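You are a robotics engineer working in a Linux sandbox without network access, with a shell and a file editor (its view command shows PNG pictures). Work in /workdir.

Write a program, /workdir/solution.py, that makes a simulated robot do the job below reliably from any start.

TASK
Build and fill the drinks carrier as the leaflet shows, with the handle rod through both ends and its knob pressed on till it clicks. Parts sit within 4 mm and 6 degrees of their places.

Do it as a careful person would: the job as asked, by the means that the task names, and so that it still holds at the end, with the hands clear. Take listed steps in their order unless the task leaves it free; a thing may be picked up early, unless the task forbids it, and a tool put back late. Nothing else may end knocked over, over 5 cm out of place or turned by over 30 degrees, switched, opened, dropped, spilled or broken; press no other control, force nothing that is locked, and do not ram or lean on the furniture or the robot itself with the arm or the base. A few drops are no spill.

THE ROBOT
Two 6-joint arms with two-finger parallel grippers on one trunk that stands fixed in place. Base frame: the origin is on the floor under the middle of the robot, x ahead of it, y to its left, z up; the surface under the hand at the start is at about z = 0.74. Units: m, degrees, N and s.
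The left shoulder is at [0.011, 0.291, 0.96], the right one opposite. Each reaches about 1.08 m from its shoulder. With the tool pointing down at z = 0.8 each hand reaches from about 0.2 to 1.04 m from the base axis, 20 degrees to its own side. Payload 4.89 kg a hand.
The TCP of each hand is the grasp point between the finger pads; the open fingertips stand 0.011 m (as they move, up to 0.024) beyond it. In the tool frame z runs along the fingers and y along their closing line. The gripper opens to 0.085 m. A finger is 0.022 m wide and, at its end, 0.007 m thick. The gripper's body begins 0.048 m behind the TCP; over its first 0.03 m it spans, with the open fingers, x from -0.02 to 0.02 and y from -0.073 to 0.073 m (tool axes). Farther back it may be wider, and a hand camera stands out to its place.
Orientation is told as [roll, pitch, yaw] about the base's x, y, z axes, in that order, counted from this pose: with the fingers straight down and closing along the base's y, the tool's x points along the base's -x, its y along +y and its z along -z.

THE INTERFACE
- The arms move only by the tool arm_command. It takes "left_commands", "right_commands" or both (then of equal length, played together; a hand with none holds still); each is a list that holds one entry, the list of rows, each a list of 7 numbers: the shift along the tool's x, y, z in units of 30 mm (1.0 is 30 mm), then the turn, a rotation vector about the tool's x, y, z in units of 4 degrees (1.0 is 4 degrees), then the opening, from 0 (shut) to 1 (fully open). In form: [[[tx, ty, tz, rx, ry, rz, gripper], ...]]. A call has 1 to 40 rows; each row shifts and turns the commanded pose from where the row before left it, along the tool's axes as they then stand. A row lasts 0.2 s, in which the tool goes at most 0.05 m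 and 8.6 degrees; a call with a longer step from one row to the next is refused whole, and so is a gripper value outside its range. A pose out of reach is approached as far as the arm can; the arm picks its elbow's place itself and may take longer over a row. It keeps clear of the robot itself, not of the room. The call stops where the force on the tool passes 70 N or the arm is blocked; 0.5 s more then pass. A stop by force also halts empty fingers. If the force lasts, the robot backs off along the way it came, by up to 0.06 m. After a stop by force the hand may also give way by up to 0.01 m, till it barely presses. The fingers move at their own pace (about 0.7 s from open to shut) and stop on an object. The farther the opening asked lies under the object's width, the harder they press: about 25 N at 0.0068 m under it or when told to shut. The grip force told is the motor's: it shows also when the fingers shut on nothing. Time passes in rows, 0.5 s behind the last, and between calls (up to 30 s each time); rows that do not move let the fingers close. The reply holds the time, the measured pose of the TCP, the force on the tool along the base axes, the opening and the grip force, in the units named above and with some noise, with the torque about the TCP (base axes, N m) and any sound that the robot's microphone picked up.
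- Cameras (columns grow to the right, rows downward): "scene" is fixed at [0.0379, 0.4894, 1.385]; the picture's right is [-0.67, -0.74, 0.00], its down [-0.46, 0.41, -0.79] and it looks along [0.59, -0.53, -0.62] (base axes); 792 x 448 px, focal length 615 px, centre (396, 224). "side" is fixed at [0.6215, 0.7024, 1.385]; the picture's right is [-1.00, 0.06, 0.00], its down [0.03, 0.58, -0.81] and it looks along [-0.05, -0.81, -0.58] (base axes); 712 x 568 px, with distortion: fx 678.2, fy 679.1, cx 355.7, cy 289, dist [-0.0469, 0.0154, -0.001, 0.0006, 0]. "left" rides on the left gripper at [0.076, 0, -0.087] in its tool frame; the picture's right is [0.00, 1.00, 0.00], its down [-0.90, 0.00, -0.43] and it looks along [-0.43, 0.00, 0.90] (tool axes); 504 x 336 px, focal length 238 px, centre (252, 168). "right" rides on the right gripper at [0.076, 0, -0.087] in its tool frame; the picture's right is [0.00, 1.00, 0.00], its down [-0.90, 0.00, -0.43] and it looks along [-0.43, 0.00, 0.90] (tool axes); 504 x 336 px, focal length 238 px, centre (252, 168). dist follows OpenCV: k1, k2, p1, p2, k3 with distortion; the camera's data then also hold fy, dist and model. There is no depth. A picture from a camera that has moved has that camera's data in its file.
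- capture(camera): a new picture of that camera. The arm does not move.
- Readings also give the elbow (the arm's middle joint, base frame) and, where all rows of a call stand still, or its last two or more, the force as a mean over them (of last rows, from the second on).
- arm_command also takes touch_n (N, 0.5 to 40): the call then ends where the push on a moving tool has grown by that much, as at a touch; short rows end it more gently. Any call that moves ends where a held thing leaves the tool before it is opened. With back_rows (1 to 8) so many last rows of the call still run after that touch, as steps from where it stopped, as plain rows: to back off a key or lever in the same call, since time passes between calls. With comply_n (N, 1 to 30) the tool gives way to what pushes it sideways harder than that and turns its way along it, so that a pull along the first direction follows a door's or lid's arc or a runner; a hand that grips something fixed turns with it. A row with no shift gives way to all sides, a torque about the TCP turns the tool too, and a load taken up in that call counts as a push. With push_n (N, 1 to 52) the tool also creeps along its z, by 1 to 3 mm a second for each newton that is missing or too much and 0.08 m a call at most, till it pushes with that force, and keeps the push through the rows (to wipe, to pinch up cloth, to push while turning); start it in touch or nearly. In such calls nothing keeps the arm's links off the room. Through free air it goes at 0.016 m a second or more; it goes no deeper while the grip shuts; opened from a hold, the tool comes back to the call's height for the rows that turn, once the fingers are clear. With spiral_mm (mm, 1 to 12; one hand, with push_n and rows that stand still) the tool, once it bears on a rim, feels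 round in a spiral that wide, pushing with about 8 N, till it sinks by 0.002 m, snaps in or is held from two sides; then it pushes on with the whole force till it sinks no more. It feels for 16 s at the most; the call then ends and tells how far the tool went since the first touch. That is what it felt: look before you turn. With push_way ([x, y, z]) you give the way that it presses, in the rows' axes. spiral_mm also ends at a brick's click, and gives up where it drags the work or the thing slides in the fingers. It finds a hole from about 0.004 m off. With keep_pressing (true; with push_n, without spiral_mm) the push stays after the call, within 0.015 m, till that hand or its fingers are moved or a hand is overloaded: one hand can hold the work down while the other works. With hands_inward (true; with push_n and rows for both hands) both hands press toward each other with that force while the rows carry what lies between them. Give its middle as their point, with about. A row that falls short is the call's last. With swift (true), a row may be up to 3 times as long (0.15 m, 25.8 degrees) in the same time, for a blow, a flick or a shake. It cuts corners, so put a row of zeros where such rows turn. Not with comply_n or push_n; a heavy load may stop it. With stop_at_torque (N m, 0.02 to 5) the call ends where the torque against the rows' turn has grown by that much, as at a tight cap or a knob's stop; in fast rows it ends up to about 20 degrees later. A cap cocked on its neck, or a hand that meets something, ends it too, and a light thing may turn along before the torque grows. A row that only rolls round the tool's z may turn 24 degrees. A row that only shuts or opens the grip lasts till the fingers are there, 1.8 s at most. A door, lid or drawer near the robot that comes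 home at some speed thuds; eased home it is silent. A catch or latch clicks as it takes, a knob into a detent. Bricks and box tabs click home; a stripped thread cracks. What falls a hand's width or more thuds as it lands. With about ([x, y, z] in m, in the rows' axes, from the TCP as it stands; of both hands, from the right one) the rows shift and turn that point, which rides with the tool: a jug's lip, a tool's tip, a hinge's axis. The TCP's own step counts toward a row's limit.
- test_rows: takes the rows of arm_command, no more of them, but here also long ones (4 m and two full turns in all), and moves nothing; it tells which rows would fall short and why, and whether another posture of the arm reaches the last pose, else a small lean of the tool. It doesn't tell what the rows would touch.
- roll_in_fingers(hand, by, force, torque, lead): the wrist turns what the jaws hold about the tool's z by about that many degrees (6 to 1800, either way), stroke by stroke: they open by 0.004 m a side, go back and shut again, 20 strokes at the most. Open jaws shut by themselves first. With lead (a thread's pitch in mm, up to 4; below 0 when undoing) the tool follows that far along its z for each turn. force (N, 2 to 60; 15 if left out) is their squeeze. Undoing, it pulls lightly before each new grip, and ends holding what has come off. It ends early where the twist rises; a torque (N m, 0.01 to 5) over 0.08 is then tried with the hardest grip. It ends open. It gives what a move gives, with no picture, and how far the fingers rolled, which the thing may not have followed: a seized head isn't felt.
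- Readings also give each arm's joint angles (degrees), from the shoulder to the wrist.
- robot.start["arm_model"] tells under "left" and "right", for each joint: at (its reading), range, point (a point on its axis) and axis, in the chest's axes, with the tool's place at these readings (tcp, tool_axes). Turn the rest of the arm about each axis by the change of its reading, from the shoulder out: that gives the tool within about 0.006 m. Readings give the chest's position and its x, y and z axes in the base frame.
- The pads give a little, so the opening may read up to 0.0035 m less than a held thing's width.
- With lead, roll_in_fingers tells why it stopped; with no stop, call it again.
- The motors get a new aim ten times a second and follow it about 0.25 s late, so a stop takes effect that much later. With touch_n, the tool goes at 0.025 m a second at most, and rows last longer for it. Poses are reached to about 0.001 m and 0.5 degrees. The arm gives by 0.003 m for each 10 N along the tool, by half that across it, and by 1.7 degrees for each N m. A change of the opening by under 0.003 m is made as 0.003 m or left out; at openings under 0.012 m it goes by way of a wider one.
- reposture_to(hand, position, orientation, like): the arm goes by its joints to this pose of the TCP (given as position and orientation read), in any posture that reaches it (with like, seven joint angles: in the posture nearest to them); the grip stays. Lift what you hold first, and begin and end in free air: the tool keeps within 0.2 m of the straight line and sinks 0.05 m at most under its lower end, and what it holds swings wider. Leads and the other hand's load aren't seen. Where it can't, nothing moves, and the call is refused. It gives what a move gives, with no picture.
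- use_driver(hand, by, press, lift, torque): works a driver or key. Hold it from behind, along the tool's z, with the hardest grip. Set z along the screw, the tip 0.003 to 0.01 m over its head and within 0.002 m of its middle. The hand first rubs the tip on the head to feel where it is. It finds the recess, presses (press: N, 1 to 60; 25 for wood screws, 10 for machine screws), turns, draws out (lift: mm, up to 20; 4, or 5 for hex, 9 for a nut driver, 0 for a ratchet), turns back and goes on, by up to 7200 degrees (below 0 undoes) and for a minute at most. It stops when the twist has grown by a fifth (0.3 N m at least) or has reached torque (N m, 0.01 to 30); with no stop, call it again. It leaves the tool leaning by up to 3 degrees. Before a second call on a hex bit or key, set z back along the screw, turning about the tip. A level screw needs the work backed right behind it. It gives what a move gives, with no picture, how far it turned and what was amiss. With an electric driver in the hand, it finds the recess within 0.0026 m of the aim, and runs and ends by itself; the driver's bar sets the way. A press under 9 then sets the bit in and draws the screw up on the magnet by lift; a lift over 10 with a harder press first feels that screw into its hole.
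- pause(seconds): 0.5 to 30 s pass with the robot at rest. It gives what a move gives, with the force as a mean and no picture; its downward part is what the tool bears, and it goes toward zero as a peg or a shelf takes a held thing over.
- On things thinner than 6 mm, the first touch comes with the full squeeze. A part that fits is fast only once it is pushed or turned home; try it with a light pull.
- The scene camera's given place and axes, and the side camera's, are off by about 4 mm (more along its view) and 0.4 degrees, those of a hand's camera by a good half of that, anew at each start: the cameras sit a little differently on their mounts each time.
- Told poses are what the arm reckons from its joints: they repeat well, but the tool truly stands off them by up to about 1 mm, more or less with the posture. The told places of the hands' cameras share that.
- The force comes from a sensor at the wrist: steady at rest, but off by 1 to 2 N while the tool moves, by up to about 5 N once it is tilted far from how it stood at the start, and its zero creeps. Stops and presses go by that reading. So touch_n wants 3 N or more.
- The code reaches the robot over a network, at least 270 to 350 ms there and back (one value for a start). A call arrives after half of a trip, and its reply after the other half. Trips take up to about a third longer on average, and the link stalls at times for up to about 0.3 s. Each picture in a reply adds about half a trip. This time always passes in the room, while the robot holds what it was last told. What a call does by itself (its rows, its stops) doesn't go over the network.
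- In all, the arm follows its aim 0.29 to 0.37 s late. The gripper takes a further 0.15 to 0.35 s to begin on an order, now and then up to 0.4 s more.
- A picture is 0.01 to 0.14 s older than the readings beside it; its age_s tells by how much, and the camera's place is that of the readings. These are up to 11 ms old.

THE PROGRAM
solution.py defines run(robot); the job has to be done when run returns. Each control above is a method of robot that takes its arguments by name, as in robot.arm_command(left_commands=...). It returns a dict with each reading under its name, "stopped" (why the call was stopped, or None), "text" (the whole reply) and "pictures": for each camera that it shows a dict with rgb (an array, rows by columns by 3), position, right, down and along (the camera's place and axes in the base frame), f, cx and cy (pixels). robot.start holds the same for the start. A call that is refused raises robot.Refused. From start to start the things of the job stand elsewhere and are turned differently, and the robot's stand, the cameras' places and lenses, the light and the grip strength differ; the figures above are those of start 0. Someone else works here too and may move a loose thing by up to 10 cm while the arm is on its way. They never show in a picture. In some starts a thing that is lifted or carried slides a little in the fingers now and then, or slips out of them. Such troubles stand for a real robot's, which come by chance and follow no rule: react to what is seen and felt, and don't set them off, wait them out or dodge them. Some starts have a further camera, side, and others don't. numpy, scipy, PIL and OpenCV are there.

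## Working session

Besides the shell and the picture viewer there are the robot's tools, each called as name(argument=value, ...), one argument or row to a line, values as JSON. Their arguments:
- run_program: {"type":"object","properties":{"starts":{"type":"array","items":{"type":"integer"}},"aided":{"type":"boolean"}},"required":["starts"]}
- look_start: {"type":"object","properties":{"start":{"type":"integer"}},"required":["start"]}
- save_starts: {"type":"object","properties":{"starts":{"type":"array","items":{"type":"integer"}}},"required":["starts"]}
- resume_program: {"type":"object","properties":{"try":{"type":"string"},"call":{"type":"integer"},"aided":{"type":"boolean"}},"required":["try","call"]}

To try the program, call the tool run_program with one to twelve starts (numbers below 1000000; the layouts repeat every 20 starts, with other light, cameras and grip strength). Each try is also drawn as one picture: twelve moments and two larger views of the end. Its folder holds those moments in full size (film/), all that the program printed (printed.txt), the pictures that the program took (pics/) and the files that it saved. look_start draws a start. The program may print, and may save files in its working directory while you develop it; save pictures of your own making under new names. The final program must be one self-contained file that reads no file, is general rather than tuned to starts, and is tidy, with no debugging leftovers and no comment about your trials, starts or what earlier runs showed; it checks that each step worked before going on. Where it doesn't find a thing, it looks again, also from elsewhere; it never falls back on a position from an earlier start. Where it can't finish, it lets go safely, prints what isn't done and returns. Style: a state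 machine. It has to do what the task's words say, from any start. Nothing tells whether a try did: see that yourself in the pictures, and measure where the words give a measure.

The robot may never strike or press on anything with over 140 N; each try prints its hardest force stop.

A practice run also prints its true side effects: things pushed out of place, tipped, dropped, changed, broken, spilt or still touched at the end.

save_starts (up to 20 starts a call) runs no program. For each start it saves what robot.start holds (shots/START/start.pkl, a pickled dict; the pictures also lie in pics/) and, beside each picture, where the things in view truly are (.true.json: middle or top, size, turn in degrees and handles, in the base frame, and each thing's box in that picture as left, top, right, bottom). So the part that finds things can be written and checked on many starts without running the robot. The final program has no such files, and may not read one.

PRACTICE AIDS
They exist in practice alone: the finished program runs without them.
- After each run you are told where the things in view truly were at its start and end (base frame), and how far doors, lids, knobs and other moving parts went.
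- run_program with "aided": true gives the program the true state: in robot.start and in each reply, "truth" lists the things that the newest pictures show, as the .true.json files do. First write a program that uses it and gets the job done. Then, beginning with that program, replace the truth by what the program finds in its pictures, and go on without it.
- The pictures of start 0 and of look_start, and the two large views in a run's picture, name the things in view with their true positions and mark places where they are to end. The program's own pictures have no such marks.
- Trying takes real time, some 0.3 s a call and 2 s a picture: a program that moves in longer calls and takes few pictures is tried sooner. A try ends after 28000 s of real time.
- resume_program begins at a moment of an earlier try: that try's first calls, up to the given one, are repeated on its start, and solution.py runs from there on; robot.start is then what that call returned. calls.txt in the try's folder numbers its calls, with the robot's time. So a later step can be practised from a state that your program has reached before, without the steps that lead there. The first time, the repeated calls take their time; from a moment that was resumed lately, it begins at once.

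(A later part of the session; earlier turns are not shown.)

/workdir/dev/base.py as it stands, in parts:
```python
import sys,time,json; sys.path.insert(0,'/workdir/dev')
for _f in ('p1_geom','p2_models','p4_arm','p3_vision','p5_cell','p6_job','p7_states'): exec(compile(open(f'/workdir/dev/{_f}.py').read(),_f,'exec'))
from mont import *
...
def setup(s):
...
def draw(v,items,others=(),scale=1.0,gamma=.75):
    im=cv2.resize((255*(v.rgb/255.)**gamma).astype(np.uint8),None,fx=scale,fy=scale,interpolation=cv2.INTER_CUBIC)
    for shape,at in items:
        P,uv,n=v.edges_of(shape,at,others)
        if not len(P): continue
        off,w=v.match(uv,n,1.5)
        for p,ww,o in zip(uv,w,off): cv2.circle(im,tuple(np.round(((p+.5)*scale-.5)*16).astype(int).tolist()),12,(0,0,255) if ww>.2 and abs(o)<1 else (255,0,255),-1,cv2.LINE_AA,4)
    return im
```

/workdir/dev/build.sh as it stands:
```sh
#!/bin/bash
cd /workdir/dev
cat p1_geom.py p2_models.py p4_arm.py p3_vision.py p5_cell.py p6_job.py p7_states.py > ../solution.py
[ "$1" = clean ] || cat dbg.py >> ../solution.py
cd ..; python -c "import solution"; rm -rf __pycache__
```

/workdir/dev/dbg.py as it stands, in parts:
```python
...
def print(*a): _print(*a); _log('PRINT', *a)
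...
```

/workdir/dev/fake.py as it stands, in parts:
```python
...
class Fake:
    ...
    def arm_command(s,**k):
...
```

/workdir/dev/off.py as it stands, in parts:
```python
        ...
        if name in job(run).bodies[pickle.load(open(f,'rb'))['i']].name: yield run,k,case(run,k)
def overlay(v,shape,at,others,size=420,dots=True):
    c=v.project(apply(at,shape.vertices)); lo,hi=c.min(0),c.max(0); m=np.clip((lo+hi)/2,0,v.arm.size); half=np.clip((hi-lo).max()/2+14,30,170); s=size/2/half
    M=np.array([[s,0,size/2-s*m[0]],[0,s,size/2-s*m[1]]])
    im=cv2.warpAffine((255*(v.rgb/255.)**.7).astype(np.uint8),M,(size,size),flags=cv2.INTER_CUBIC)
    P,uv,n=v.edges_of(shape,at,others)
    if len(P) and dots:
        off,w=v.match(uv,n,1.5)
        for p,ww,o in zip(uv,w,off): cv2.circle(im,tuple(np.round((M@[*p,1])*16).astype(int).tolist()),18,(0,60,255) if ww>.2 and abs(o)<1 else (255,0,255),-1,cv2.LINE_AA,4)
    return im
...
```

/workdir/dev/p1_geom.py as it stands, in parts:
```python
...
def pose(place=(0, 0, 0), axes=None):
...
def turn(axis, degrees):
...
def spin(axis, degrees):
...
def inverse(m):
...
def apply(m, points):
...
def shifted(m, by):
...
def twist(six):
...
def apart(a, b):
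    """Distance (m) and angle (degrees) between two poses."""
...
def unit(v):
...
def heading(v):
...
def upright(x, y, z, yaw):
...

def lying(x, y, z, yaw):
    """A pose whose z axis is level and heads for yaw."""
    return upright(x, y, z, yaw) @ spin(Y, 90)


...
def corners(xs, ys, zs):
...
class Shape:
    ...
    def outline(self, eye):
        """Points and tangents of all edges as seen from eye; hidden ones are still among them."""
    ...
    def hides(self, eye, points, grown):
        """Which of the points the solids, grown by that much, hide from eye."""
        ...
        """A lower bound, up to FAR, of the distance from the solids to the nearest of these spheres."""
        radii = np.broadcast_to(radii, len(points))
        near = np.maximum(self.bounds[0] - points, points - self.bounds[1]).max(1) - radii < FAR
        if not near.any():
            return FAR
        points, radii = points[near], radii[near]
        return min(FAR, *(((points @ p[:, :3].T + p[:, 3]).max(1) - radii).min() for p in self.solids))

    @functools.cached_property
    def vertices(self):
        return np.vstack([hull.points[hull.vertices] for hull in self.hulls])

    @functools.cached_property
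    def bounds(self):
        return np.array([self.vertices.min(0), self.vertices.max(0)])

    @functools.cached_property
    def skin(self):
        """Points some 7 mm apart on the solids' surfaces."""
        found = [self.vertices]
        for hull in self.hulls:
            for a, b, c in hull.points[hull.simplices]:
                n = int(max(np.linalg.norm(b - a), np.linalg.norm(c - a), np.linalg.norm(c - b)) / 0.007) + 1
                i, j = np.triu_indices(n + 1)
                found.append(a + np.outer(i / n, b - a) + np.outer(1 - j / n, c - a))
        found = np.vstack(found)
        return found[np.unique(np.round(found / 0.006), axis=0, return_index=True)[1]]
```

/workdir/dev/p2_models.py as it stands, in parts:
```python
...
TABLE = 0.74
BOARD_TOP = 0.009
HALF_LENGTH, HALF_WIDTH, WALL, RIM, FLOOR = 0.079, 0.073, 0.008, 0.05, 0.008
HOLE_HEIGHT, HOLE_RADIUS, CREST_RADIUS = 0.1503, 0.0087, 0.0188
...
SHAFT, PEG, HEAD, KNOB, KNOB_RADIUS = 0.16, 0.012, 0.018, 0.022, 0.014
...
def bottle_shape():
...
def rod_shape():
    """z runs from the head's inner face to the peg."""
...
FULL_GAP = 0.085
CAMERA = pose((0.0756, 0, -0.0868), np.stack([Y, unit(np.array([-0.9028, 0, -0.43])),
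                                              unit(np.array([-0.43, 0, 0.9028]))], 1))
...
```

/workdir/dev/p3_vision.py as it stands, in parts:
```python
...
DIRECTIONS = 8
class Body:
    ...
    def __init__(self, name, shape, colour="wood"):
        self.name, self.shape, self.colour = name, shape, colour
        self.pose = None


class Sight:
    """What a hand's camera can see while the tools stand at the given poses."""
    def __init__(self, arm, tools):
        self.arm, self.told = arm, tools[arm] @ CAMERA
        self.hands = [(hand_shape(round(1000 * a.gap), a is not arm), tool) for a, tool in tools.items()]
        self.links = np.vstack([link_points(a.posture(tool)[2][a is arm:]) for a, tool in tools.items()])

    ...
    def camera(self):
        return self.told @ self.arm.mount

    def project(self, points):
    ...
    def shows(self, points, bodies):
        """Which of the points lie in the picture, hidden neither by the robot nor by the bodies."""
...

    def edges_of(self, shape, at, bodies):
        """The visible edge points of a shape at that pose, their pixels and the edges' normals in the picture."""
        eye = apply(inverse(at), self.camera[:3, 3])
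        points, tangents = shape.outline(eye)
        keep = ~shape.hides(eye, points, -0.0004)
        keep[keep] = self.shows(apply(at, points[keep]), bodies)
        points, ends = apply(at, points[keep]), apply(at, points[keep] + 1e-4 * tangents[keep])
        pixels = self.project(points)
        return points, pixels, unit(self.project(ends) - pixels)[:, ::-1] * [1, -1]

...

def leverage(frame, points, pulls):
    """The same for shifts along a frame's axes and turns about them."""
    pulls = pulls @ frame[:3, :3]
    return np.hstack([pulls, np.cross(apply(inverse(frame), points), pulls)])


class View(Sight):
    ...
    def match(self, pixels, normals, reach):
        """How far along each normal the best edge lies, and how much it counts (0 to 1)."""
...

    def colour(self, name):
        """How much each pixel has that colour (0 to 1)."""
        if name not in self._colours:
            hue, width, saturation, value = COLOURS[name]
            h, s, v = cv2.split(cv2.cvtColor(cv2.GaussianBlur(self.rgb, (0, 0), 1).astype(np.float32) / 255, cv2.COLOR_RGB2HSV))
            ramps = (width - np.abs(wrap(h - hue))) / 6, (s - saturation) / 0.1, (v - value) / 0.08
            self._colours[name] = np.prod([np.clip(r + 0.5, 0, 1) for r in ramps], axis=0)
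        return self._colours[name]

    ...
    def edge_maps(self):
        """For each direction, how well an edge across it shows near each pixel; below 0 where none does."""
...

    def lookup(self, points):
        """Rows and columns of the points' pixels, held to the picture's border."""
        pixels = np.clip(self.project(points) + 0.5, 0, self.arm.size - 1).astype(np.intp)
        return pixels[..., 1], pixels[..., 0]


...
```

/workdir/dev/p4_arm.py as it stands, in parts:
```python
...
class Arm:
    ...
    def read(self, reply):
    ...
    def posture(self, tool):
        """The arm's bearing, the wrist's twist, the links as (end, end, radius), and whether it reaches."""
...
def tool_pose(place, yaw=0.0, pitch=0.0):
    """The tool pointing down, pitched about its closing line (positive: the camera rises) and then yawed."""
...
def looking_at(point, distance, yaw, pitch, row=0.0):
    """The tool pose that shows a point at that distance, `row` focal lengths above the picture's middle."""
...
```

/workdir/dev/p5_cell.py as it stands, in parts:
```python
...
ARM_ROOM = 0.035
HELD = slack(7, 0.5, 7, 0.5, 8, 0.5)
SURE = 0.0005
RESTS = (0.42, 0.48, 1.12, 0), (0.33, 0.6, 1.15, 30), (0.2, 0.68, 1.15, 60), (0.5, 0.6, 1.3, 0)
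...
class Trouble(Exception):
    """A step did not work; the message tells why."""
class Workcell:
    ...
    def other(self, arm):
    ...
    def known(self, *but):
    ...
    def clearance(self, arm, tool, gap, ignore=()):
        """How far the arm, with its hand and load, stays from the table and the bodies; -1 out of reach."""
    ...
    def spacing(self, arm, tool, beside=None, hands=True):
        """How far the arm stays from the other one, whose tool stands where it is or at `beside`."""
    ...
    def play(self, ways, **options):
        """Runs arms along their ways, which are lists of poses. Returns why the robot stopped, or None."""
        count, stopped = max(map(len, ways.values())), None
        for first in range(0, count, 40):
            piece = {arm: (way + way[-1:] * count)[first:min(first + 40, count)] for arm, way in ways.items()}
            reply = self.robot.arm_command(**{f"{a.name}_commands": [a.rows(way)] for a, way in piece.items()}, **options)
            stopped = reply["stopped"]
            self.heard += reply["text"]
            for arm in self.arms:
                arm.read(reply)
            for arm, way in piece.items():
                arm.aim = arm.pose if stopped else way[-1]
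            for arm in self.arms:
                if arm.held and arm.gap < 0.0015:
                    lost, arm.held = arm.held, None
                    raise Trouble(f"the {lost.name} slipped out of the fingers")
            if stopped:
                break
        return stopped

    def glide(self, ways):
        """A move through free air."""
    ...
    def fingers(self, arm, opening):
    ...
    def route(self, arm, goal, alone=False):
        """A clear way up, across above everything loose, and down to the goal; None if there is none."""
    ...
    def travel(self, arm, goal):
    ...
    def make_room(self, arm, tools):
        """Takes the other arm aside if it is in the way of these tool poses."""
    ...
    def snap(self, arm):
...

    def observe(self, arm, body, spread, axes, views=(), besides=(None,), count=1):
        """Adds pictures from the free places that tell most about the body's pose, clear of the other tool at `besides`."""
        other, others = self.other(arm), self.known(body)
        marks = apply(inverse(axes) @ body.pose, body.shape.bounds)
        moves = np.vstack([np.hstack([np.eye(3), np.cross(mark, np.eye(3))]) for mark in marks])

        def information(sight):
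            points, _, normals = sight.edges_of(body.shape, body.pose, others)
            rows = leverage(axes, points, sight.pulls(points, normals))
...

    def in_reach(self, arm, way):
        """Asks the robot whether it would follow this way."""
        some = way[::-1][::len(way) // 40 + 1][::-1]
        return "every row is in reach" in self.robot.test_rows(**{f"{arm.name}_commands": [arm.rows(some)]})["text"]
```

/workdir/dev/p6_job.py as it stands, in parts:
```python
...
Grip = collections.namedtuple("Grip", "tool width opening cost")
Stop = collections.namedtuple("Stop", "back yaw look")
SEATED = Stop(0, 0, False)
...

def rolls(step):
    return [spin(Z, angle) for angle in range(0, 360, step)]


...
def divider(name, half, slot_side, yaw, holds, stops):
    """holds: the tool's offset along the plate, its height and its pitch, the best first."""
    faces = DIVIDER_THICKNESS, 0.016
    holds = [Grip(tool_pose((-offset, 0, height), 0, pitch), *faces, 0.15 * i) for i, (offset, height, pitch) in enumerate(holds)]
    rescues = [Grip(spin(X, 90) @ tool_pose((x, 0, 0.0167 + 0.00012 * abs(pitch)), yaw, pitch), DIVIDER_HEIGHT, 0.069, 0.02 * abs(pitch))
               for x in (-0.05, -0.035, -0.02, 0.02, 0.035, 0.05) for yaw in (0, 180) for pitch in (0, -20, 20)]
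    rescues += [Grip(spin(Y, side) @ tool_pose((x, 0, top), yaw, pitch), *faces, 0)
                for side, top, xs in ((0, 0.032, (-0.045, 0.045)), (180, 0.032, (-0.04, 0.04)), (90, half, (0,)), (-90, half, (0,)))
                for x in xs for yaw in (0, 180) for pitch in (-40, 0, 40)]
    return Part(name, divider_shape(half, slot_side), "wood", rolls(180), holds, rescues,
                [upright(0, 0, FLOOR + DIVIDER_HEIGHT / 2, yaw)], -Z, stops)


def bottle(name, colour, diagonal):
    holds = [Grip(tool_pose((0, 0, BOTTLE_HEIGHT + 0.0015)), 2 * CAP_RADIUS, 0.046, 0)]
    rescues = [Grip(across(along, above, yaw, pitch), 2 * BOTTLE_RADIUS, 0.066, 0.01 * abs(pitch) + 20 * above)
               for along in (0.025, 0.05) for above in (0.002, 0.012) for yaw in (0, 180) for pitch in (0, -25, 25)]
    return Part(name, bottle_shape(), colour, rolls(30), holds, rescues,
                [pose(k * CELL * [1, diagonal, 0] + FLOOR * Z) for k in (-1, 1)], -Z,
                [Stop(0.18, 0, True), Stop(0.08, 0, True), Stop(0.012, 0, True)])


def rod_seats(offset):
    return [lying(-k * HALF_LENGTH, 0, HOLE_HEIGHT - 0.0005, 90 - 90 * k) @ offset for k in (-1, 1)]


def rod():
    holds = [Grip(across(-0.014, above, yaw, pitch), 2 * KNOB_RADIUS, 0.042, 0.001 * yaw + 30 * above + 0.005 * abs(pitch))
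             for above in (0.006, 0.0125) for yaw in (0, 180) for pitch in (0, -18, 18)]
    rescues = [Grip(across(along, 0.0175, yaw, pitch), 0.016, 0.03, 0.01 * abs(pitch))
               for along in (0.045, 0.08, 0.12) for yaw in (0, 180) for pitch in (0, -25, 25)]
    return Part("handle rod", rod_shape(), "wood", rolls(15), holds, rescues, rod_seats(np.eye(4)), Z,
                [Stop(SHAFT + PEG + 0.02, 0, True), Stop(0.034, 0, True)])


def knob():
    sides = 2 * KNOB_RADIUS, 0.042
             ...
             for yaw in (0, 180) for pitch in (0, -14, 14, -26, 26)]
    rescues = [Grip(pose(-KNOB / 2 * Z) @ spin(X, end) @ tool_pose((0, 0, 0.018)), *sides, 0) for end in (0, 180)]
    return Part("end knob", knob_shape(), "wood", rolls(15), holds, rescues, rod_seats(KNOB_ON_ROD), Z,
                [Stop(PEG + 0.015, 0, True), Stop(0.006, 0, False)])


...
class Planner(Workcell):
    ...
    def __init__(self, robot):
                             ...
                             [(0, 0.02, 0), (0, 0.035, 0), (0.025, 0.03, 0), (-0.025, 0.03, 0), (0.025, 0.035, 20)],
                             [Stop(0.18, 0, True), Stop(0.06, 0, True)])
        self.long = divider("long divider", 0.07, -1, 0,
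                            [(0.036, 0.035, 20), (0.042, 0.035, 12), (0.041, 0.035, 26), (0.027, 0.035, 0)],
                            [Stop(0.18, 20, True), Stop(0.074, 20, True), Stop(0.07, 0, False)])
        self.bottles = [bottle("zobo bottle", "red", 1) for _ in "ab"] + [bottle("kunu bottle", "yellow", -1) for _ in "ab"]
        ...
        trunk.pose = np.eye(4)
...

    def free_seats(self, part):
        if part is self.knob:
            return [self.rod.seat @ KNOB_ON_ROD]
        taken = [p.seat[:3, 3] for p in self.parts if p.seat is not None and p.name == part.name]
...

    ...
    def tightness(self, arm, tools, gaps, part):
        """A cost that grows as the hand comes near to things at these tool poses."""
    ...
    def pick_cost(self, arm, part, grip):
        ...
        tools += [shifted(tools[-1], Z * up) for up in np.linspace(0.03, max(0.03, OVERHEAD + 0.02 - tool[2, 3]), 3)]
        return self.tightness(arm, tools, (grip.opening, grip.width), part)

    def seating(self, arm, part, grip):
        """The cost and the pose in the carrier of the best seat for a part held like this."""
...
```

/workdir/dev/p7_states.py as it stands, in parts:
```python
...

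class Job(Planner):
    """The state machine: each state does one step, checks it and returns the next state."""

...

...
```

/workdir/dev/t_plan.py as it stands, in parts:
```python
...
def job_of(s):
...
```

```bash
cd /workdir/dev; mkdir -p v2; cp p*.py dbg.py fake.py off.py v2/
python - <<'E'
s=open('p1_geom.py').read()
s=s.replace('''    @functools.cached_property
    def skin(self):''','''    @functools.cached_property
    def landmarks(self):
        """Points that pin a pose down, but for the spin of a round shape."""
        return self.bounds * Z if self.profiles else corners(*self.bounds.T)[[0, 3, 5, 6]]

    @functools.cached_property
    def aspects(self):
        """Directions all round and, for each, some of the edge points that show from there, with their tangents."""
        heights, bearings = np.linspace(-0.995, 0.995, 200), 2.39996 * np.arange(200)
        widths = np.sqrt(1 - heights ** 2)
        directions = np.column_stack([widths * np.cos(bearings), widths * np.sin(bearings), heights])
        found = []
        for eye in self.bounds.mean(0) + 0.42 * directions:
            points, tangents = self.outline(eye)
            shown = np.flatnonzero(~self.hides(eye, points, -0.0004) & (np.abs((tangents * unit(eye - points)).sum(1)) < 0.93))
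            some = shown[np.linspace(0, len(shown) - 1, 47 if np.ptp(self.bounds) < 0.2 else 101).astype(int)]
            found.append((points[some], tangents[some]))
        return directions, *np.array(found, np.float32).transpose(1, 0, 3, 2)

    @functools.cached_property
    def skin(self):''')
s=s.replace('''def lying(x, y, z, yaw):''','''def standing(at, z):
    """The pose set upright at that height."""
    return upright(at[0, 3], at[1, 3], z, heading(at[:3, 0]))


def lying(x, y, z, yaw):''')
open('p1_geom.py','w').write(s)

s=open('p3_vision.py').read()
s=s.replace('''        self.arm, self.told = arm, tools[arm] @ CAMERA
''','''        self.arm, self.told, self.correction = arm, tools[arm] @ CAMERA, np.eye(4)
''')
s=s.replace("return self.told @ self.arm.mount\n","return self.told @ self.arm.mount @ self.correction\n")
a=s.index('    def edges_of(self'); b=s.index('def leverage')
s=s[:a]+'''    def edges_of(self, body, at, bodies):
        """The visible edge points of a body at that pose, their pixels and the edges' normals in the picture."""
        eye = apply(inverse(at), self.camera[:3, 3])
        points, tangents = body.shape.outline(eye)
        keep = ~body.shape.hides(eye, points, -0.0004)
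        keep[keep] = self.shows(apply(at, points[keep]), [b for b in bodies if b is not body])
        points, ends = apply(at, points[keep]), apply(at, points[keep] + 1e-4 * tangents[keep])
        pixels = self.project(points)
        return points, pixels, unit(self.project(ends) - pixels)[:, ::-1] * [1, -1]

    def pulls(self, points, normals):
        """By how many pixels each edge moves along its normal for each metre that its point moves."""
        q = apply(inverse(self.camera), points)
        pull = np.column_stack([normals, -(normals * q[:, :2]).sum(1) / q[:, 2]]) * self.arm.focal / q[:, 2:]
        return pull @ self.camera[:3, :3].T

    def information(self, guesses, bodies, loose):
        """What the picture can tell about the guessed poses; if loose, the camera's own place is uncertain too."""
        rows = []
        for i, guess in enumerate(guesses):
            points, _, normals = self.edges_of(guess.body, guess.pose, bodies)
            pulls = self.pulls(points, normals)
            rows.append(np.hstack([leverage(guess.frame, points, pulls) * (k == i) for k in range(len(guesses))]
                                  + [leverage(self.camera, points, pulls) * loose]))
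        h = np.vstack(rows).T @ np.vstack(rows)
        return h[:-6, :-6] - h[:-6, -6:] @ np.linalg.solve(h[-6:, -6:] + np.diag(POSTURE_SLACK ** -2), h[-6:, :-6])


'''+s[b:]
a=s.index('    @functools.cached_property\n    def clear'); b=s.index('    def colour(self')
s=s[:a]+'''    def silhouette(self, things):
        """1 for the pixels that these shapes, each with its pose, cover."""
        covered = np.zeros(self.rgb.shape[:2], np.uint8)
        for shape, at in things:
            for hull in shape.hulls:
                points = apply(at, hull.points)
                if apply(inverse(self.camera), points)[:, 2].min() > 0.005:
                    cv2.fillConvexPoly(covered, cv2.convexHull(self.project(points).round().astype(np.int32)), 1)
        return covered

    @functools.cached_property
    def clear(self):
        """1 for the pixels that the hands leave free."""
        free = 1 - self.silhouette(self.hands)
        free[[0, -1]] = free[:, [0, -1]] = 0
        return cv2.erode(free, np.ones((7, 7), np.uint8)).astype(np.float32)

'''+s[b:]
a=s.index('    def lookup(self')
s=s[:a]+'''    def evidence(self, colour, bodies):
        """The edge maps and a map of the colour, both without what these bodies account for."""
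        def covered(some):
            return cv2.dilate(self.silhouette([(b.shape, b.pose) for b in some]), np.ones((5, 5), np.uint8))

        taken = np.repeat(covered([b for b in bodies if b.colour != "wood"])[None], DIRECTIONS, 0)
        for body in bodies:
            points, pixels, normals = self.edges_of(body, body.pose, bodies)
            reach = 0.6 * body.shape.spacing * self.arm.focal / np.linalg.norm(points - self.camera[:3, 3], axis=1)
            strokes = pixels[:, None] + (reach[:, None] * normals[:, ::-1] * [1, -1])[:, None] * [[-1], [1]]
            for k, mask in enumerate(taken):
                near = (direction(normals) - k + 1) % DIRECTIONS < 3
                cv2.polylines(mask, strokes[near].round().astype(np.int32), False, 1, 5)
        paint = (self.colour(colour) - 0.45) * self.clear
        alike = covered([b for b in bodies if b.colour in (colour, "print")])
        return np.minimum(self.edge_maps, 1 - taken), np.minimum(paint, 1 - 0.9 * alike)

    def lookup(self, points):
        """Rows and columns of the points' pixels, held to the picture's border."""
        pixels = np.clip(self.project(points) + 0.5, 0, self.arm.size - 1).astype(np.intp)
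        return pixels[..., 1], pixels[..., 0]

    def scores(self, shape, axes, places, edges, paint):
        """How well the maps bear out each of many poses of a shape."""
        back = inverse(self.camera)
        axes, places = (back[:3, :3] @ axes).astype(np.float32), apply(back, places).astype(np.float32)[..., None]

        def pixels(q):
            u, v = (q[:, k] / np.maximum(q[:, 2], 1e-3) * self.arm.focal + float(self.arm.centre[k] + 0.5) for k in (0, 1))
            return np.clip(v, 0, paint.shape[0] - 1).astype(np.intp), np.clip(u, 0, paint.shape[1] - 1).astype(np.intp)

        directions, points, tangents = shape.aspects
        to_eye = -(places[..., 0] + axes @ shape.bounds.mean(0))[:, None] @ axes
        aspect = (to_eye[:, 0] @ directions.T).argmax(1)
        q, t = axes @ points[aspect] + places, axes @ tangents[aspect]
        slant = np.arctan2(q[:, 0] * t[:, 2] - t[:, 0] * q[:, 2], t[:, 1] * q[:, 2] - q[:, 1] * t[:, 2])
        bins = np.round(slant * (DIRECTIONS / np.pi)).astype(np.intp) % DIRECTIONS
        return edges[(bins, *pixels(q))].mean(1) + 0.4 * paint[pixels(axes @ shape.marks.T + places)].mean(1)


def direction(normals):
    return np.round(np.arctan2(normals[:, 1], normals[:, 0]) * DIRECTIONS / np.pi).astype(int) % DIRECTIONS


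def slack(x, y, z, roll, pitch, yaw):
    """How far a pose may be off: along three axes in mm, and about them in degrees."""
    return np.array([x / 1000, y / 1000, z / 1000, *np.radians([roll, pitch, yaw])])


Guess = collections.namedtuple("Guess", "body pose spread frame")
Fit = collections.namedtuple("Fit", "pose support count")
STANDING = slack(10, 10, 0.4, 0.1, 0.1, 5)
LOOSE = slack(4, 4, 4, 5, 5, 5)
MOUNT_SLACK = slack(3, 3, 3, 0.3, 0.3, 0.3)
POSTURE_SLACK = slack(0.5, 0.5, 0.5, 0.06, 0.06, 0.06)


def about(body, spread, at=None):
    """The guess that a body is about there, with the spread along the base's axes."""
    at = body.pose if at is None else at
    return Guess(body, at, spread, pose(apply(at, body.shape.bounds.mean(0))))


def discrepancy(body, a, b):
    """How far the body's landmarks lie apart, at the most, between two poses."""
    return np.linalg.norm(apply(a, body.shape.landmarks) - apply(b, body.shape.landmarks), axis=1).max()


def search(body, views, bodies, axes, places, jitter, count=8):
    """The likeliest distinct poses of a body, bred from trial orientations and places by changes of about `jitter`."""
    random, middle = np.random.default_rng(0), body.shape.bounds.mean(0)
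    maps = [view.evidence(body.colour, bodies) for view in views]
    for kept, young, width in ((2500, 12, 1), (600, 30, 0.6), (150, 60, 0.35), (80, 60, 0.2), (count, 0, 0)):
        scores = np.concatenate([sum(view.scores(body.shape, axes[i:i + 2000], places[i:i + 2000], *both)
                                     for view, both in zip(views, maps)) for i in range(0, len(axes), 2000)])
        order = np.argsort(-scores)
        spots = np.hstack([places + axes @ mark for mark in body.shape.landmarks])[order]
        best = order[np.sort(np.unique(np.round(spots / 0.012), axis=0, return_index=True)[1])]
        if not young:
            break
        parents = np.repeat(best[:kept], young)
        changes = random.normal(0, width, (len(parents), 6)) * jitter * (np.arange(len(parents)) % young > 0)[:, None]
        middles = places[parents] + axes[parents] @ middle + changes[:, :3]
        axes = Rotation.from_rotvec(changes[:, 3:]).as_matrix() @ axes[parents]
        places = middles - axes @ middle
    found = []
    for k in best[:500]:
        at = pose(places[k], axes[k])
        if scores[k] > 0 and len(found) < count and all(discrepancy(body, at, other) > 0.015 for other in found):
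            found.append(at)
    return found


def fit(guesses, views, bodies, slide=0, calibrate=False):
    """Moves guessed poses till the models' edges lie on those in the pictures, and returns a Fit for each.

    All cameras but the first may be a little off. With calibrate, they are all off alike, and the arm's mount is
    set right. The support is the share of the visible edges that were found.
    """
    groups = [views] if calibrate else [[view] for view in views[1:]]
    spreads = [guess.spread for guess in guesses] + [MOUNT_SLACK if calibrate else POSTURE_SLACK] * len(groups)
    stiffness, x = np.concatenate(spreads) ** -2, np.zeros(6 * len(spreads))
    poses = [guess.pose for guess in guesses]
    for reach in (4, 4, 3, 2, 1.5):
        found = [np.zeros((0, len(x) + 4))]
        for view, (i, guess) in itertools.product(views, enumerate(guesses)):
            points, pixels, normals = view.edges_of(guess.body, poses[i], bodies)
            if len(points) >= 8:
                shift = view.slide(pixels, normals, slide) if slide else np.zeros(2)
                pulls = view.pulls(points, normals)
                found.append(np.column_stack(
                    [leverage(guess.frame, points, pulls) * (k == i) for k in range(len(guesses))]
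                    + [leverage(view.camera, points, -pulls) * (view in group) for group in groups]
                    + [*view.match(pixels + shift, normals, reach), normals @ shift, np.full(len(points), i)]))
        rows, (left, weights, shifts, owners) = np.vstack(found)[:, :-4], np.vstack(found)[:, -4:].T
        misses, slide = left + shifts, 0
        for _ in range(6):
            w = weights / (1 + (left / (reach / 4)) ** 2) ** 1.5
            step = np.linalg.solve(rows.T @ (rows * w[:, None]) + np.diag(stiffness), rows.T @ (w * misses) - stiffness * x)
            left = misses - rows @ step
        x = x + step
        changes = [twist(six) for six in x.reshape(-1, 6)]
        poses = [guess.frame @ change @ inverse(guess.frame) @ guess.pose for guess, change in zip(guesses, changes)]
        for group, change in zip(groups, changes[len(guesses):]):
            for view in group:
                view.correction = change
    if calibrate:
        views[0].arm.mount = views[0].arm.mount @ views[0].correction
    for view in views:
        view.correction = np.eye(4)
    support = np.sqrt(weights) * np.exp(-0.5 * (left / 0.8) ** 2)
    return [Fit(at, support[owners == i].sum() / max(1, (owners == i).sum()), (owners == i).sum()) for i, at in enumerate(poses)]


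def merit(found):
    return found.support * found.count ** 0.25


def nudges(guess, views, bodies):
    """Poses within twice the spread of the guess, found by trial, that lay the model's edges well on the pictures'."""
    random, (body, at, spread, frame) = np.random.default_rng(0), guess
    seen = []
    for view in views:
        points, _, normals = view.edges_of(body, at, bodies)
        some = slice(None, None, len(points) // 100 + 1)
        seen.append((view, apply(inverse(frame), points[some]), direction(normals[some])))
    count = max(1, sum(len(points) for _, points, _ in seen))
    trials = random.uniform(-2, 2, (2500, 6))
    for width in (0.2, 0.08, 0):
        moves = trials * spread
        turns = Rotation.from_rotvec(moves[:, 3:]).as_matrix()
        scores = -0.004 * (trials ** 2).sum(1)
        for view, points, directions in seen:
            rows, columns = view.lookup(apply(frame, points @ turns.transpose(0, 2, 1) + moves[:, None, :3]))
            scores += view.edge_maps[directions, rows, columns].sum(1) / count
        trials = trials[np.argsort(-scores)]
        if width:
            trials = np.repeat(trials[:25], 40, axis=0) + random.normal(0, width, (1000, 6))
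    found = [at]
    for trial in trials[:200]:
        nudged = frame @ twist(trial * spread) @ inverse(frame) @ at
        if len(found) < 4 and all(discrepancy(body, nudged, other) > 0.002 for other in found):
            found.append(nudged)
    return found


def track(guess, views, bodies):
    """The best fit in the neighbourhood of a guess."""
    fits = [fit([guess._replace(pose=at)], views, bodies)[0] for at in nudges(guess, views, bodies)]
    return max(fits, key=lambda found: merit(found) * (1.02 if found is fits[0] else 1))
'''
open('p3_vision.py','w').write(s)
E
cat t_survey.py
```

```text
from base import *
def best(body,views,rests,places,others,count=5,**k):
    t=time.time(); c=search(body,views,rests,places,count); t1=time.time()
    F=[fit(body,g,views,others,**k) for g in c]
    F.sort(key=lambda f:-f.support*f.count**.5)
    return F,f'{t1-t:.1f}+{time.time()-t1:.1f}s'
def rep(n,F,t,truth,dyaw=0,off=0,sym=360):
    if not F: print('  ',n,'NONE'); return
    f=F[0]; p=apply(f.pose,(off,0,0)); tr=min(truth,key=lambda t:np.linalg.norm(p[:2]-t['centre'][:2]))
    e=(p[:2]-tr['centre'][:2])*1000; ey=(heading(f.pose[:3,0])-tr['yaw']-dyaw+sym/2)%sym-sym/2
    rest=[g for g in F[1:] if np.linalg.norm((g.pose-f.pose)[:3,3])>.01]
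    print('  ',n,e.round(1),round(ey,1),f'{f.support:.2f}/{f.count}',[f'{g.support:.2f}/{g.count}' for g in rest[:2]],t,'!!!!' if np.linalg.norm(e)>8 else '')
for s in map(int,sys.argv[1:]):
    arms,V,T=setup(s); V=V[:4]; print(s)
    known=[]
    for name,sh,y in(('handle board',board_shape((-.055,.05),.009,.028),.25),('knob board',board_shape((.03,),.015,.025),-.25)):
        b=Body(name,sh); F,t=best(b,V,[upright(0,0,TABLE,a) for a in range(-30,31,3)],grid((.5,y),.22,.24,.008),known); rep(name,F,t,T[name],90); b.pose=F[0].pose; known.append(b)
    b=Body('c',carrier_shape()); F,t=best(b,V,[upright(0,0,TABLE,a) for a in range(0,180,6)],grid((.5,0),.22,.25,.008),known); rep('carrier',F,t,T['drinks carrier'],sym=180); b.pose=F[0].pose; known.append(b)
    b=Body('l',leaflet_shape(),'print'); F,t=best(b,V,[upright(0,0,TABLE,a) for a in range(-30,31,3)],grid((.7,.15),.2,.35,.008),known); rep('leaflet',F,t,T['carrier leaflet'],90,.0965)
    for n,c in(('zobo bottle','red'),('kunu bottle','yellow')):
        b=Body(n,bottle_shape(),c); F,t=best(b,V,[upright(0,0,TABLE+BOARD_TOP,0)],grid((.5,0),.3,.58,.005),known,spread=slack(10,10,8,.1,.1,.1))
        rep(n,F,t,T[n],sym=1); rep(n,F[1:],t,T[n],sym=1)
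```

```bash
cd /workdir/dev; python - <<'E'
s=open('p3_vision.py').read()
s=s.replace('''        self.name, self.shape, self.colour = name, shape, colour
        self.pose = None
''','''        self.name, self.shape, self.colour = name, shape, colour
        self.pose, self.spread = None, STANDING
''')
open('p3_vision.py','w').write(s)

s=open('p5_cell.py').read()
s=s.replace('HELD = slack(7, 0.5, 7, 0.5, 8, 0.5)\n','')
s=s.replace('''            reply = self.robot.arm_command(**{f"{a.name}_commands": [a.rows(way)] for a, way in piece.items()}, **options)
''','''            try:
                reply = self.robot.arm_command(**{f"{a.name}_commands": [a.rows(way)] for a, way in piece.items()}, **options)
            except self.robot.Refused as refusal:
                raise Trouble(f"a move was refused ({refusal})")
''')
s=s.replace('''                    lost, arm.held = arm.held, None
                    raise''','''                    lost, arm.held = arm.held, None
                    lost.lose()
                    raise''')
a=s.index('    def observe('); b=s.index('    def in_reach')
s=s[:a]+'''    def free(self, arm, tool, besides=(None,)):
        """Whether a hand can stand there to look, well clear of the things and of the other tool at `besides`."""
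        return (arm.posture(tool)[3] and self.skin(arm, tool, arm.gap)[:, 2].min() > TABLE + 0.14
                and all(self.spacing(arm, tool, beside) > ARM_ROOM + 0.01 for beside in besides)
                and self.clearance(arm, tool, arm.gap) > 0.03)

    def visit(self, arm, tools):
        """A picture from the first of these tool poses that the arm can get to, in a list; else an empty list."""
        for tool in tools:
            way = self.route(arm, tool)
            if way and self.in_reach(arm, way):
                self.glide({arm: way})
                return [self.snap(arm)]
        return []

    def observe(self, arm, guesses, views=(), besides=(None,), most=2):
        """Adds pictures from the places that tell most about the first guess's pose, relative to the second's."""
        other, (body, at, _, _) = self.other(arm), guesses[0]
        marks = apply(at, body.shape.landmarks)
        points, ways = np.repeat(marks, 3, axis=0), np.tile(np.eye(3), (len(marks), 1))
        moves = np.hstack([sign * leverage(guess.frame, points, ways) for sign, guess in zip((1, -1), guesses)])

        @functools.cache
        def gain(k):
            return Sight(arm, {arm: tools[k], other: other.pose}).information(guesses, self.known(), True)

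        def doubt(information):
            return np.sqrt(np.trace(moves @ np.linalg.solve(information, moves.T)) / len(marks))

        views, tools, here = list(views), [arm.pose], self.free(arm, arm.pose, besides)
        gathered = np.diag(np.concatenate([guess.spread for guess in guesses]) ** -2)
        gathered = gathered + sum(view.information(guesses, self.known(), view is not views[0]) for view in views)
        if here and doubt(gathered + gain(0)) < 2 * SURE:
            views, gathered, most = views + [self.snap(arm)], gathered + gain(0), most - (most > 1)
            if doubt(gathered) < SURE:
                return views
        tools += [tool for distance in (0.22, 0.29, 0.38) for yaw in range(-180, 180, 30) for pitch in (-55, -40, -20, 0, 20, 40, 58)
                  if self.free(arm, tool := looking_at(marks.mean(0), distance, yaw, pitch, 0.2), besides)]
        for _ in range(most):
            ranked = sorted(range(1, len(tools)), key=lambda k: doubt(gathered + gain(k)) * (1 + apart(arm.aim, tools[k])[1] / 600))
            for view in self.visit(arm, [tools[k] for k in ranked if apart(arm.aim, tools[k])[0] > 0.02]):
                views.append(view)
                gathered = gathered + view.information(guesses, self.known(), True)
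            if doubt(gathered) < SURE:
                break
        return views

'''+s[b:]
open('p5_cell.py','w').write(s)

s=open('p6_job.py').read()
a=s.index('Stop = collections'); b=s.index('def rolls(')
s=s[:a]+'''Stop = collections.namedtuple("Stop", "back yaw within")
SEATED = Stop(0, 0, None)
KNOB_ON_ROD = pose(SHAFT * Z, turn(X, 180))
SAG = 0.0007


class Part(Body):
    """A thing to be built in.

    turns: the poses in which it looks the same. rests: the orientations in which it can lie. holds: the grips that
    can seat it; rescues: further grips, for when it has fallen. seats: its possible poses in the carrier. stops: its
    way in, told as distances back from the seat along `way`; where a stop has a `within`, the part is looked at
    till it is that near to its aim.
    """

    def __init__(self, name, shape, colour, turns, rests, holds, rescues, seats, way, stops):
        super().__init__(name, shape, colour)
        self.turns, self.rests, self.holds, self.rescues = turns, rests, holds, rescues
        self.seats, self.way, self.stops = seats, way, stops
        self.seat = self.last = None
        self.searches = self.picks = 0
        self.missed = []

    def before(self, seat, stop):
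        return seat @ pose(-stop.back * self.way, turn(Z, stop.yaw))

    def lose(self):
        """Keeps only where it was last."""
        if self.pose is not None:
            self.last = apply(self.pose, self.shape.bounds.mean(0))
        self.pose = self.seat = None
        self.spread, self.searches = LOOSE, 0


'''+s[b:]
s=s.replace('''"wood", rolls(180), holds, rescues,
                [upright''','''"wood", rolls(180), [np.eye(3), turn(X, 90), turn(X, -90)],
                holds, rescues, [upright''')
s=s.replace('''    return Part(name, bottle_shape(), colour, rolls(30), holds, rescues,
''','''    return Part(name, bottle_shape(), colour, rolls(30), [np.eye(3), turn(Y, 90)], holds, rescues,
''')
s=s.replace("[Stop(0.18, 0, True), Stop(0.08, 0, True), Stop(0.012, 0, True)]","[Stop(0.18, 0, 0.008), Stop(0.08, 0, 0.004), Stop(0.012, 0, 0.003)]")
s=s.replace("HOLE_HEIGHT - 0.0005","HOLE_HEIGHT")
s=s.replace('''rolls(15), holds, rescues, rod_seats(np.eye(4)), Z,
                [Stop(SHAFT + PEG + 0.02, 0, True), Stop(0.034, 0, True)])''','''rolls(15), [turn(Y, 90)], holds, rescues, rod_seats(), Z,
                [Stop(SHAFT + PEG + 0.02, 0, 0.005), Stop(SHAFT + 0.004, 0, 0.0015), Stop(0.05, 0, 0.002), Stop(0.014, 0, 0.0015)])''')
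s=s.replace('''def rod_seats(offset):
    return [lying(-k * HALF_LENGTH, 0, HOLE_HEIGHT, 90 - 90 * k) @ offset for k in (-1, 1)]


''','')
s=s.replace('''    return Part("handle rod", rod_shape(), "wood", rolls(15), [turn(Y, 90)], holds, rescues, rod_seats(), Z,''','''    seats = [lying(-k * HALF_LENGTH, 0, HOLE_HEIGHT, 90 - 90 * k) for k in (-1, 1)]
    return Part("handle rod", rod_shape(), "wood", rolls(15), [turn(Y, 90)], holds, rescues, seats, Z,''')
s=s.replace('''rolls(15), holds, rescues, rod_seats(KNOB_ON_ROD), Z,
                [Stop(PEG + 0.015, 0, True), Stop(0.006, 0, False)])''','''rolls(15), [np.eye(3), turn(X, 180), turn(Y, 90)], holds, rescues, [], Z,
                [Stop(PEG + 0.015, 0, 0.002), Stop(0.006, 0, None)])''')
s=s.replace("[Stop(0.18, 0, True), Stop(0.06, 0, True)]","[Stop(0.18, 0, 0.008), Stop(0.055, 0, 0.0015)]")
s=s.replace("[Stop(0.18, 20, True), Stop(0.074, 20, True), Stop(0.07, 0, False)]","[Stop(0.18, 20, 0.008), Stop(0.074, 20, 0.0025), Stop(0.07, 0, None)]")
s=s.replace("return [self.rod.seat @ KNOB_ON_ROD]","return [shifted(self.rod.seat, -SAG * Z) @ KNOB_ON_ROD]")
s=s.replace('''        return self.tightness(arm, tools, (grip.opening, grip.width), part)

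    def seating''','''        failures = sum(np.abs(tool - failed).max() < 0.02 for failed in part.missed)
        return self.tightness(arm, tools, (grip.opening, grip.width), part) + 0.5 * failures

    def seating''')
open('p6_job.py','w').write(s)
E
cat > p6b_find.py <<'E'


# ---------------------------------------------------------------- finding and following things

OVERVIEW = (0.52, 0.22, 25), (0.45, 0.2, -5)
FOUND, GONE = 0.62, 0.45


def standing_trials(middle, half_x, half_y, z, half_yaw, count=70000):
    """Random upright orientations, and places in an area."""
    x, y, yaw = np.random.default_rng(0).uniform(-1, 1, (3, count))
    places = np.column_stack([middle[0] + half_x * x, middle[1] + half_y * y, np.full(count, z)])
    return Rotation.from_rotvec(np.outer(np.radians(half_yaw) * yaw, Z)).as_matrix(), places


def fallen_trials(part, scatters, count=300000):
    """Random orientations and places, near to where it was last, in which a part may have come to lie."""
    random = np.random.default_rng(part.searches)
    tips = Rotation.from_rotvec(random.normal(size=(count, 3)) * random.choice([0.01, 0.12, 0.7], (count, 1)))
    yaws = Rotation.from_rotvec(np.outer(random.uniform(0, 2 * np.pi, count), Z))
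    axes = (yaws * tips).as_matrix() @ np.array(part.rests)[random.integers(len(part.rests), size=count)]
    places = part.last + random.normal(size=(count, 3)) * random.choice(scatters, (count, 1)) - axes @ part.shape.bounds.mean(0)
    lifts = random.uniform(size=count) * random.choice([0.011, 0.03, 0.15], count, p=[0.75, 0.15, 0.1])
    places[:, 2] = TABLE + lifts - (axes[:, 2] @ part.shape.vertices[::3].T).min(1)
    on_table = (places[:, 0] > 0.15) & (np.abs(places[:, 1]) < 0.75)
    return axes[on_table], places[on_table]


def rolled(part, at):
    """The same pose of a round part that lies on its side, with its x axis as far down as can be."""
    if not part.shape.profiles or abs(at[2, 2]) > 0.97:
        return at
    return at @ spin(Z, heading(-at[2, :2]))


class Finder(Planner):
    """Finds the things in the hands' pictures, and keeps up with them."""

    def idle(self):
        return [arm for arm in self.arms if not arm.held]

    def overview(self):
        """Pictures of the whole table from above."""
        views = []
        for x, y, pitch in OVERVIEW:
            for side in self.arms:
                arm = self.other(side) if side.held else side
                self.fingers(arm, FULL_GAP)
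                self.travel(arm, tool_pose((x, y * side.side, 1.2), 0, pitch))
                views.append(self.snap(arm))
        return views

    def look_round(self, spot, views, count=3):
        """Pictures of a spot on the table, from sides that differ from each other and from those of these views."""
        spot, found = np.array([spot[0], spot[1], TABLE + 0.02]), []
        tools = [looking_at(spot, distance, yaw, pitch, 0.2) for yaw in range(-180, 180, 20)
                 for distance, pitch in ((0.34, 5), (0.34, 25), (0.42, 10))]
        for arm in sorted(self.idle(), key=lambda a: -a.side * spot[1]):
            self.fingers(arm, FULL_GAP)
            self.make_room(arm, [tool_pose((np.clip(spot[0], 0.4, 0.7), spot[1], 1.05))])
            free = [tool for tool in tools if self.free(arm, tool)]
            for _ in range(count - len(found)):
                taken = [unit(view.camera[:3, 3] - spot) for view in views + found] or [Z]
                free.sort(key=lambda tool: max(unit(apply(tool, CAMERA[:3, 3]) - spot) @ line for line in taken) + tool[2, 3])
                found += self.visit(arm, free)
            if len(found) == count:
                break
        return found

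    def sits(self, body, at):
        """Whether a body could rest at that pose: on something, and not inside it."""
        skin = apply(at, body.shape.skin)
        gap = min(skin[:, 2].min() - TABLE, *(b.shape.clearance(apply(inverse(b.pose), skin)) for b in self.known(body)))
        twins = [b for b in self.known(body) if b.name == body.name]
        return -0.0065 < gap < 0.006 and all(discrepancy(body, at, twin.pose) > 0.03 for twin in twins)

    def find(self, body, views, trials):
        """Looks for an upright body among the trials, and takes its pose if the views show it."""
        guesses = search(body, views, self.known(), *trials, slack(5, 5, 0, 0, 0, 2), 4)
        fits = [fit([about(body, STANDING, at)], views, self.known(), slide=5)[0] for at in guesses]
        fits = [found for found in fits if found.support > GONE and self.sits(body, found.pose)]
        if fits:
            body.pose = max(fits, key=merit).pose

    def best_way_up(self, part, at, views):
        """The fit near that pose, or near it with the part turned over, whichever the views bear out better."""
        middle = pose(part.shape.bounds.mean(0))
        guesses = [about(part, LOOSE, guess) for guess in (at, at @ middle @ spin(X, 180) @ inverse(middle))]
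        first = track(guesses[0], views, self.known())
        over = fit([about(part, LOOSE, first.pose @ middle @ spin(X, 180) @ inverse(middle))], views, self.known())[0]
        return max(first, over, key=merit)

    def candidates(self, part, views, scatters):
        """Fits of a part that may lie anyhow, the best first."""
        guesses = search(part, views, self.known(), *fallen_trials(part, scatters), slack(5, 5, 4, 9, 9, 6))
        fits = [self.best_way_up(part, at, views) for at in guesses]
        return sorted((found for found in fits if found.support > GONE and self.sits(part, found.pose)), key=merit, reverse=True)
E
sed -i 's/p6_job.py p7/p6_job.py p6b_find.py p7/' build.sh; sed -i "s/'p6_job','p7_states'/'p6_job','p6b_find','p7_states'/" base.py off.py
sed -i 's/^class Job(Planner)/class Job(Finder)/' p7_states.py
sed -i 's/def overlay(v,shape,at,others/def overlay(v,body,at,others/; s/c=v.project(apply(at,shape.vertices))/c=v.project(apply(at,body.shape.vertices))/; s/v.edges_of(shape,at,others)/v.edges_of(body,at,others)/; s/overlay(v,d\[.body.\].shape,/overlay(v,d["body"],/' off.py
cat > t_survey.py <<'E'
from t_plan import *
for s in map(int,sys.argv[1:]):
    arms,V,T=setup(s); V=V[:4]; j=job_of(s); true=[b.pose for b in j.bodies]; t0=time.process_time()
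    for b in j.bodies[1:]: b.pose=None
    txt=''
    for b,tr in ((j.handle_board,standing_trials((.5,.25),.22,.24,TABLE,30)),(j.knob_board,standing_trials((.5,-.25),.22,.24,TABLE,30)),(j.carrier,standing_trials((.5,0),.22,.25,TABLE,90)),(j.leaflet,standing_trials((.7,.15),.2,.35,TABLE,30)),
                 *[(b,standing_trials((.5,0),.3,.58,TABLE+BOARD_TOP,0,30000)) for b in j.bottles]):
        j.find(b,V,tr)
        if b.pose is None: txt+=f' {b.name} NONE!!!'; continue
        e=min(np.linalg.norm((b.pose-t)[:2,3]) for o,t in zip(j.bodies,true) if o.name==b.name); f=fit([about(b,STANDING)],V,j.known())[0]
        txt+=f' {b.name[:4]} {1000*e:.1f}/{f.support:.2f}'+('!!!' if e>.008 else '')
    print(s,txt,f'{time.process_time()-t0:.0f}s',flush=True)
E
./f20.sh t_survey.py
```

```text
Traceback (most recent call last):
  File "/workdir/dev/t_survey.py", line 8, in <module>
    j.find(b,V,tr)
    ~~~~~~^^^^^^^^
TypeError: Job.find() missing 1 required positional argument: 'places'
Traceback (most recent call last):
  File "/workdir/dev/t_survey.py", line 8, in <module>
    j.find(b,V,tr)
    ~~~~~~^^^^^^^^
TypeError: Job.find() missing 1 required positional argument: 'places'
```

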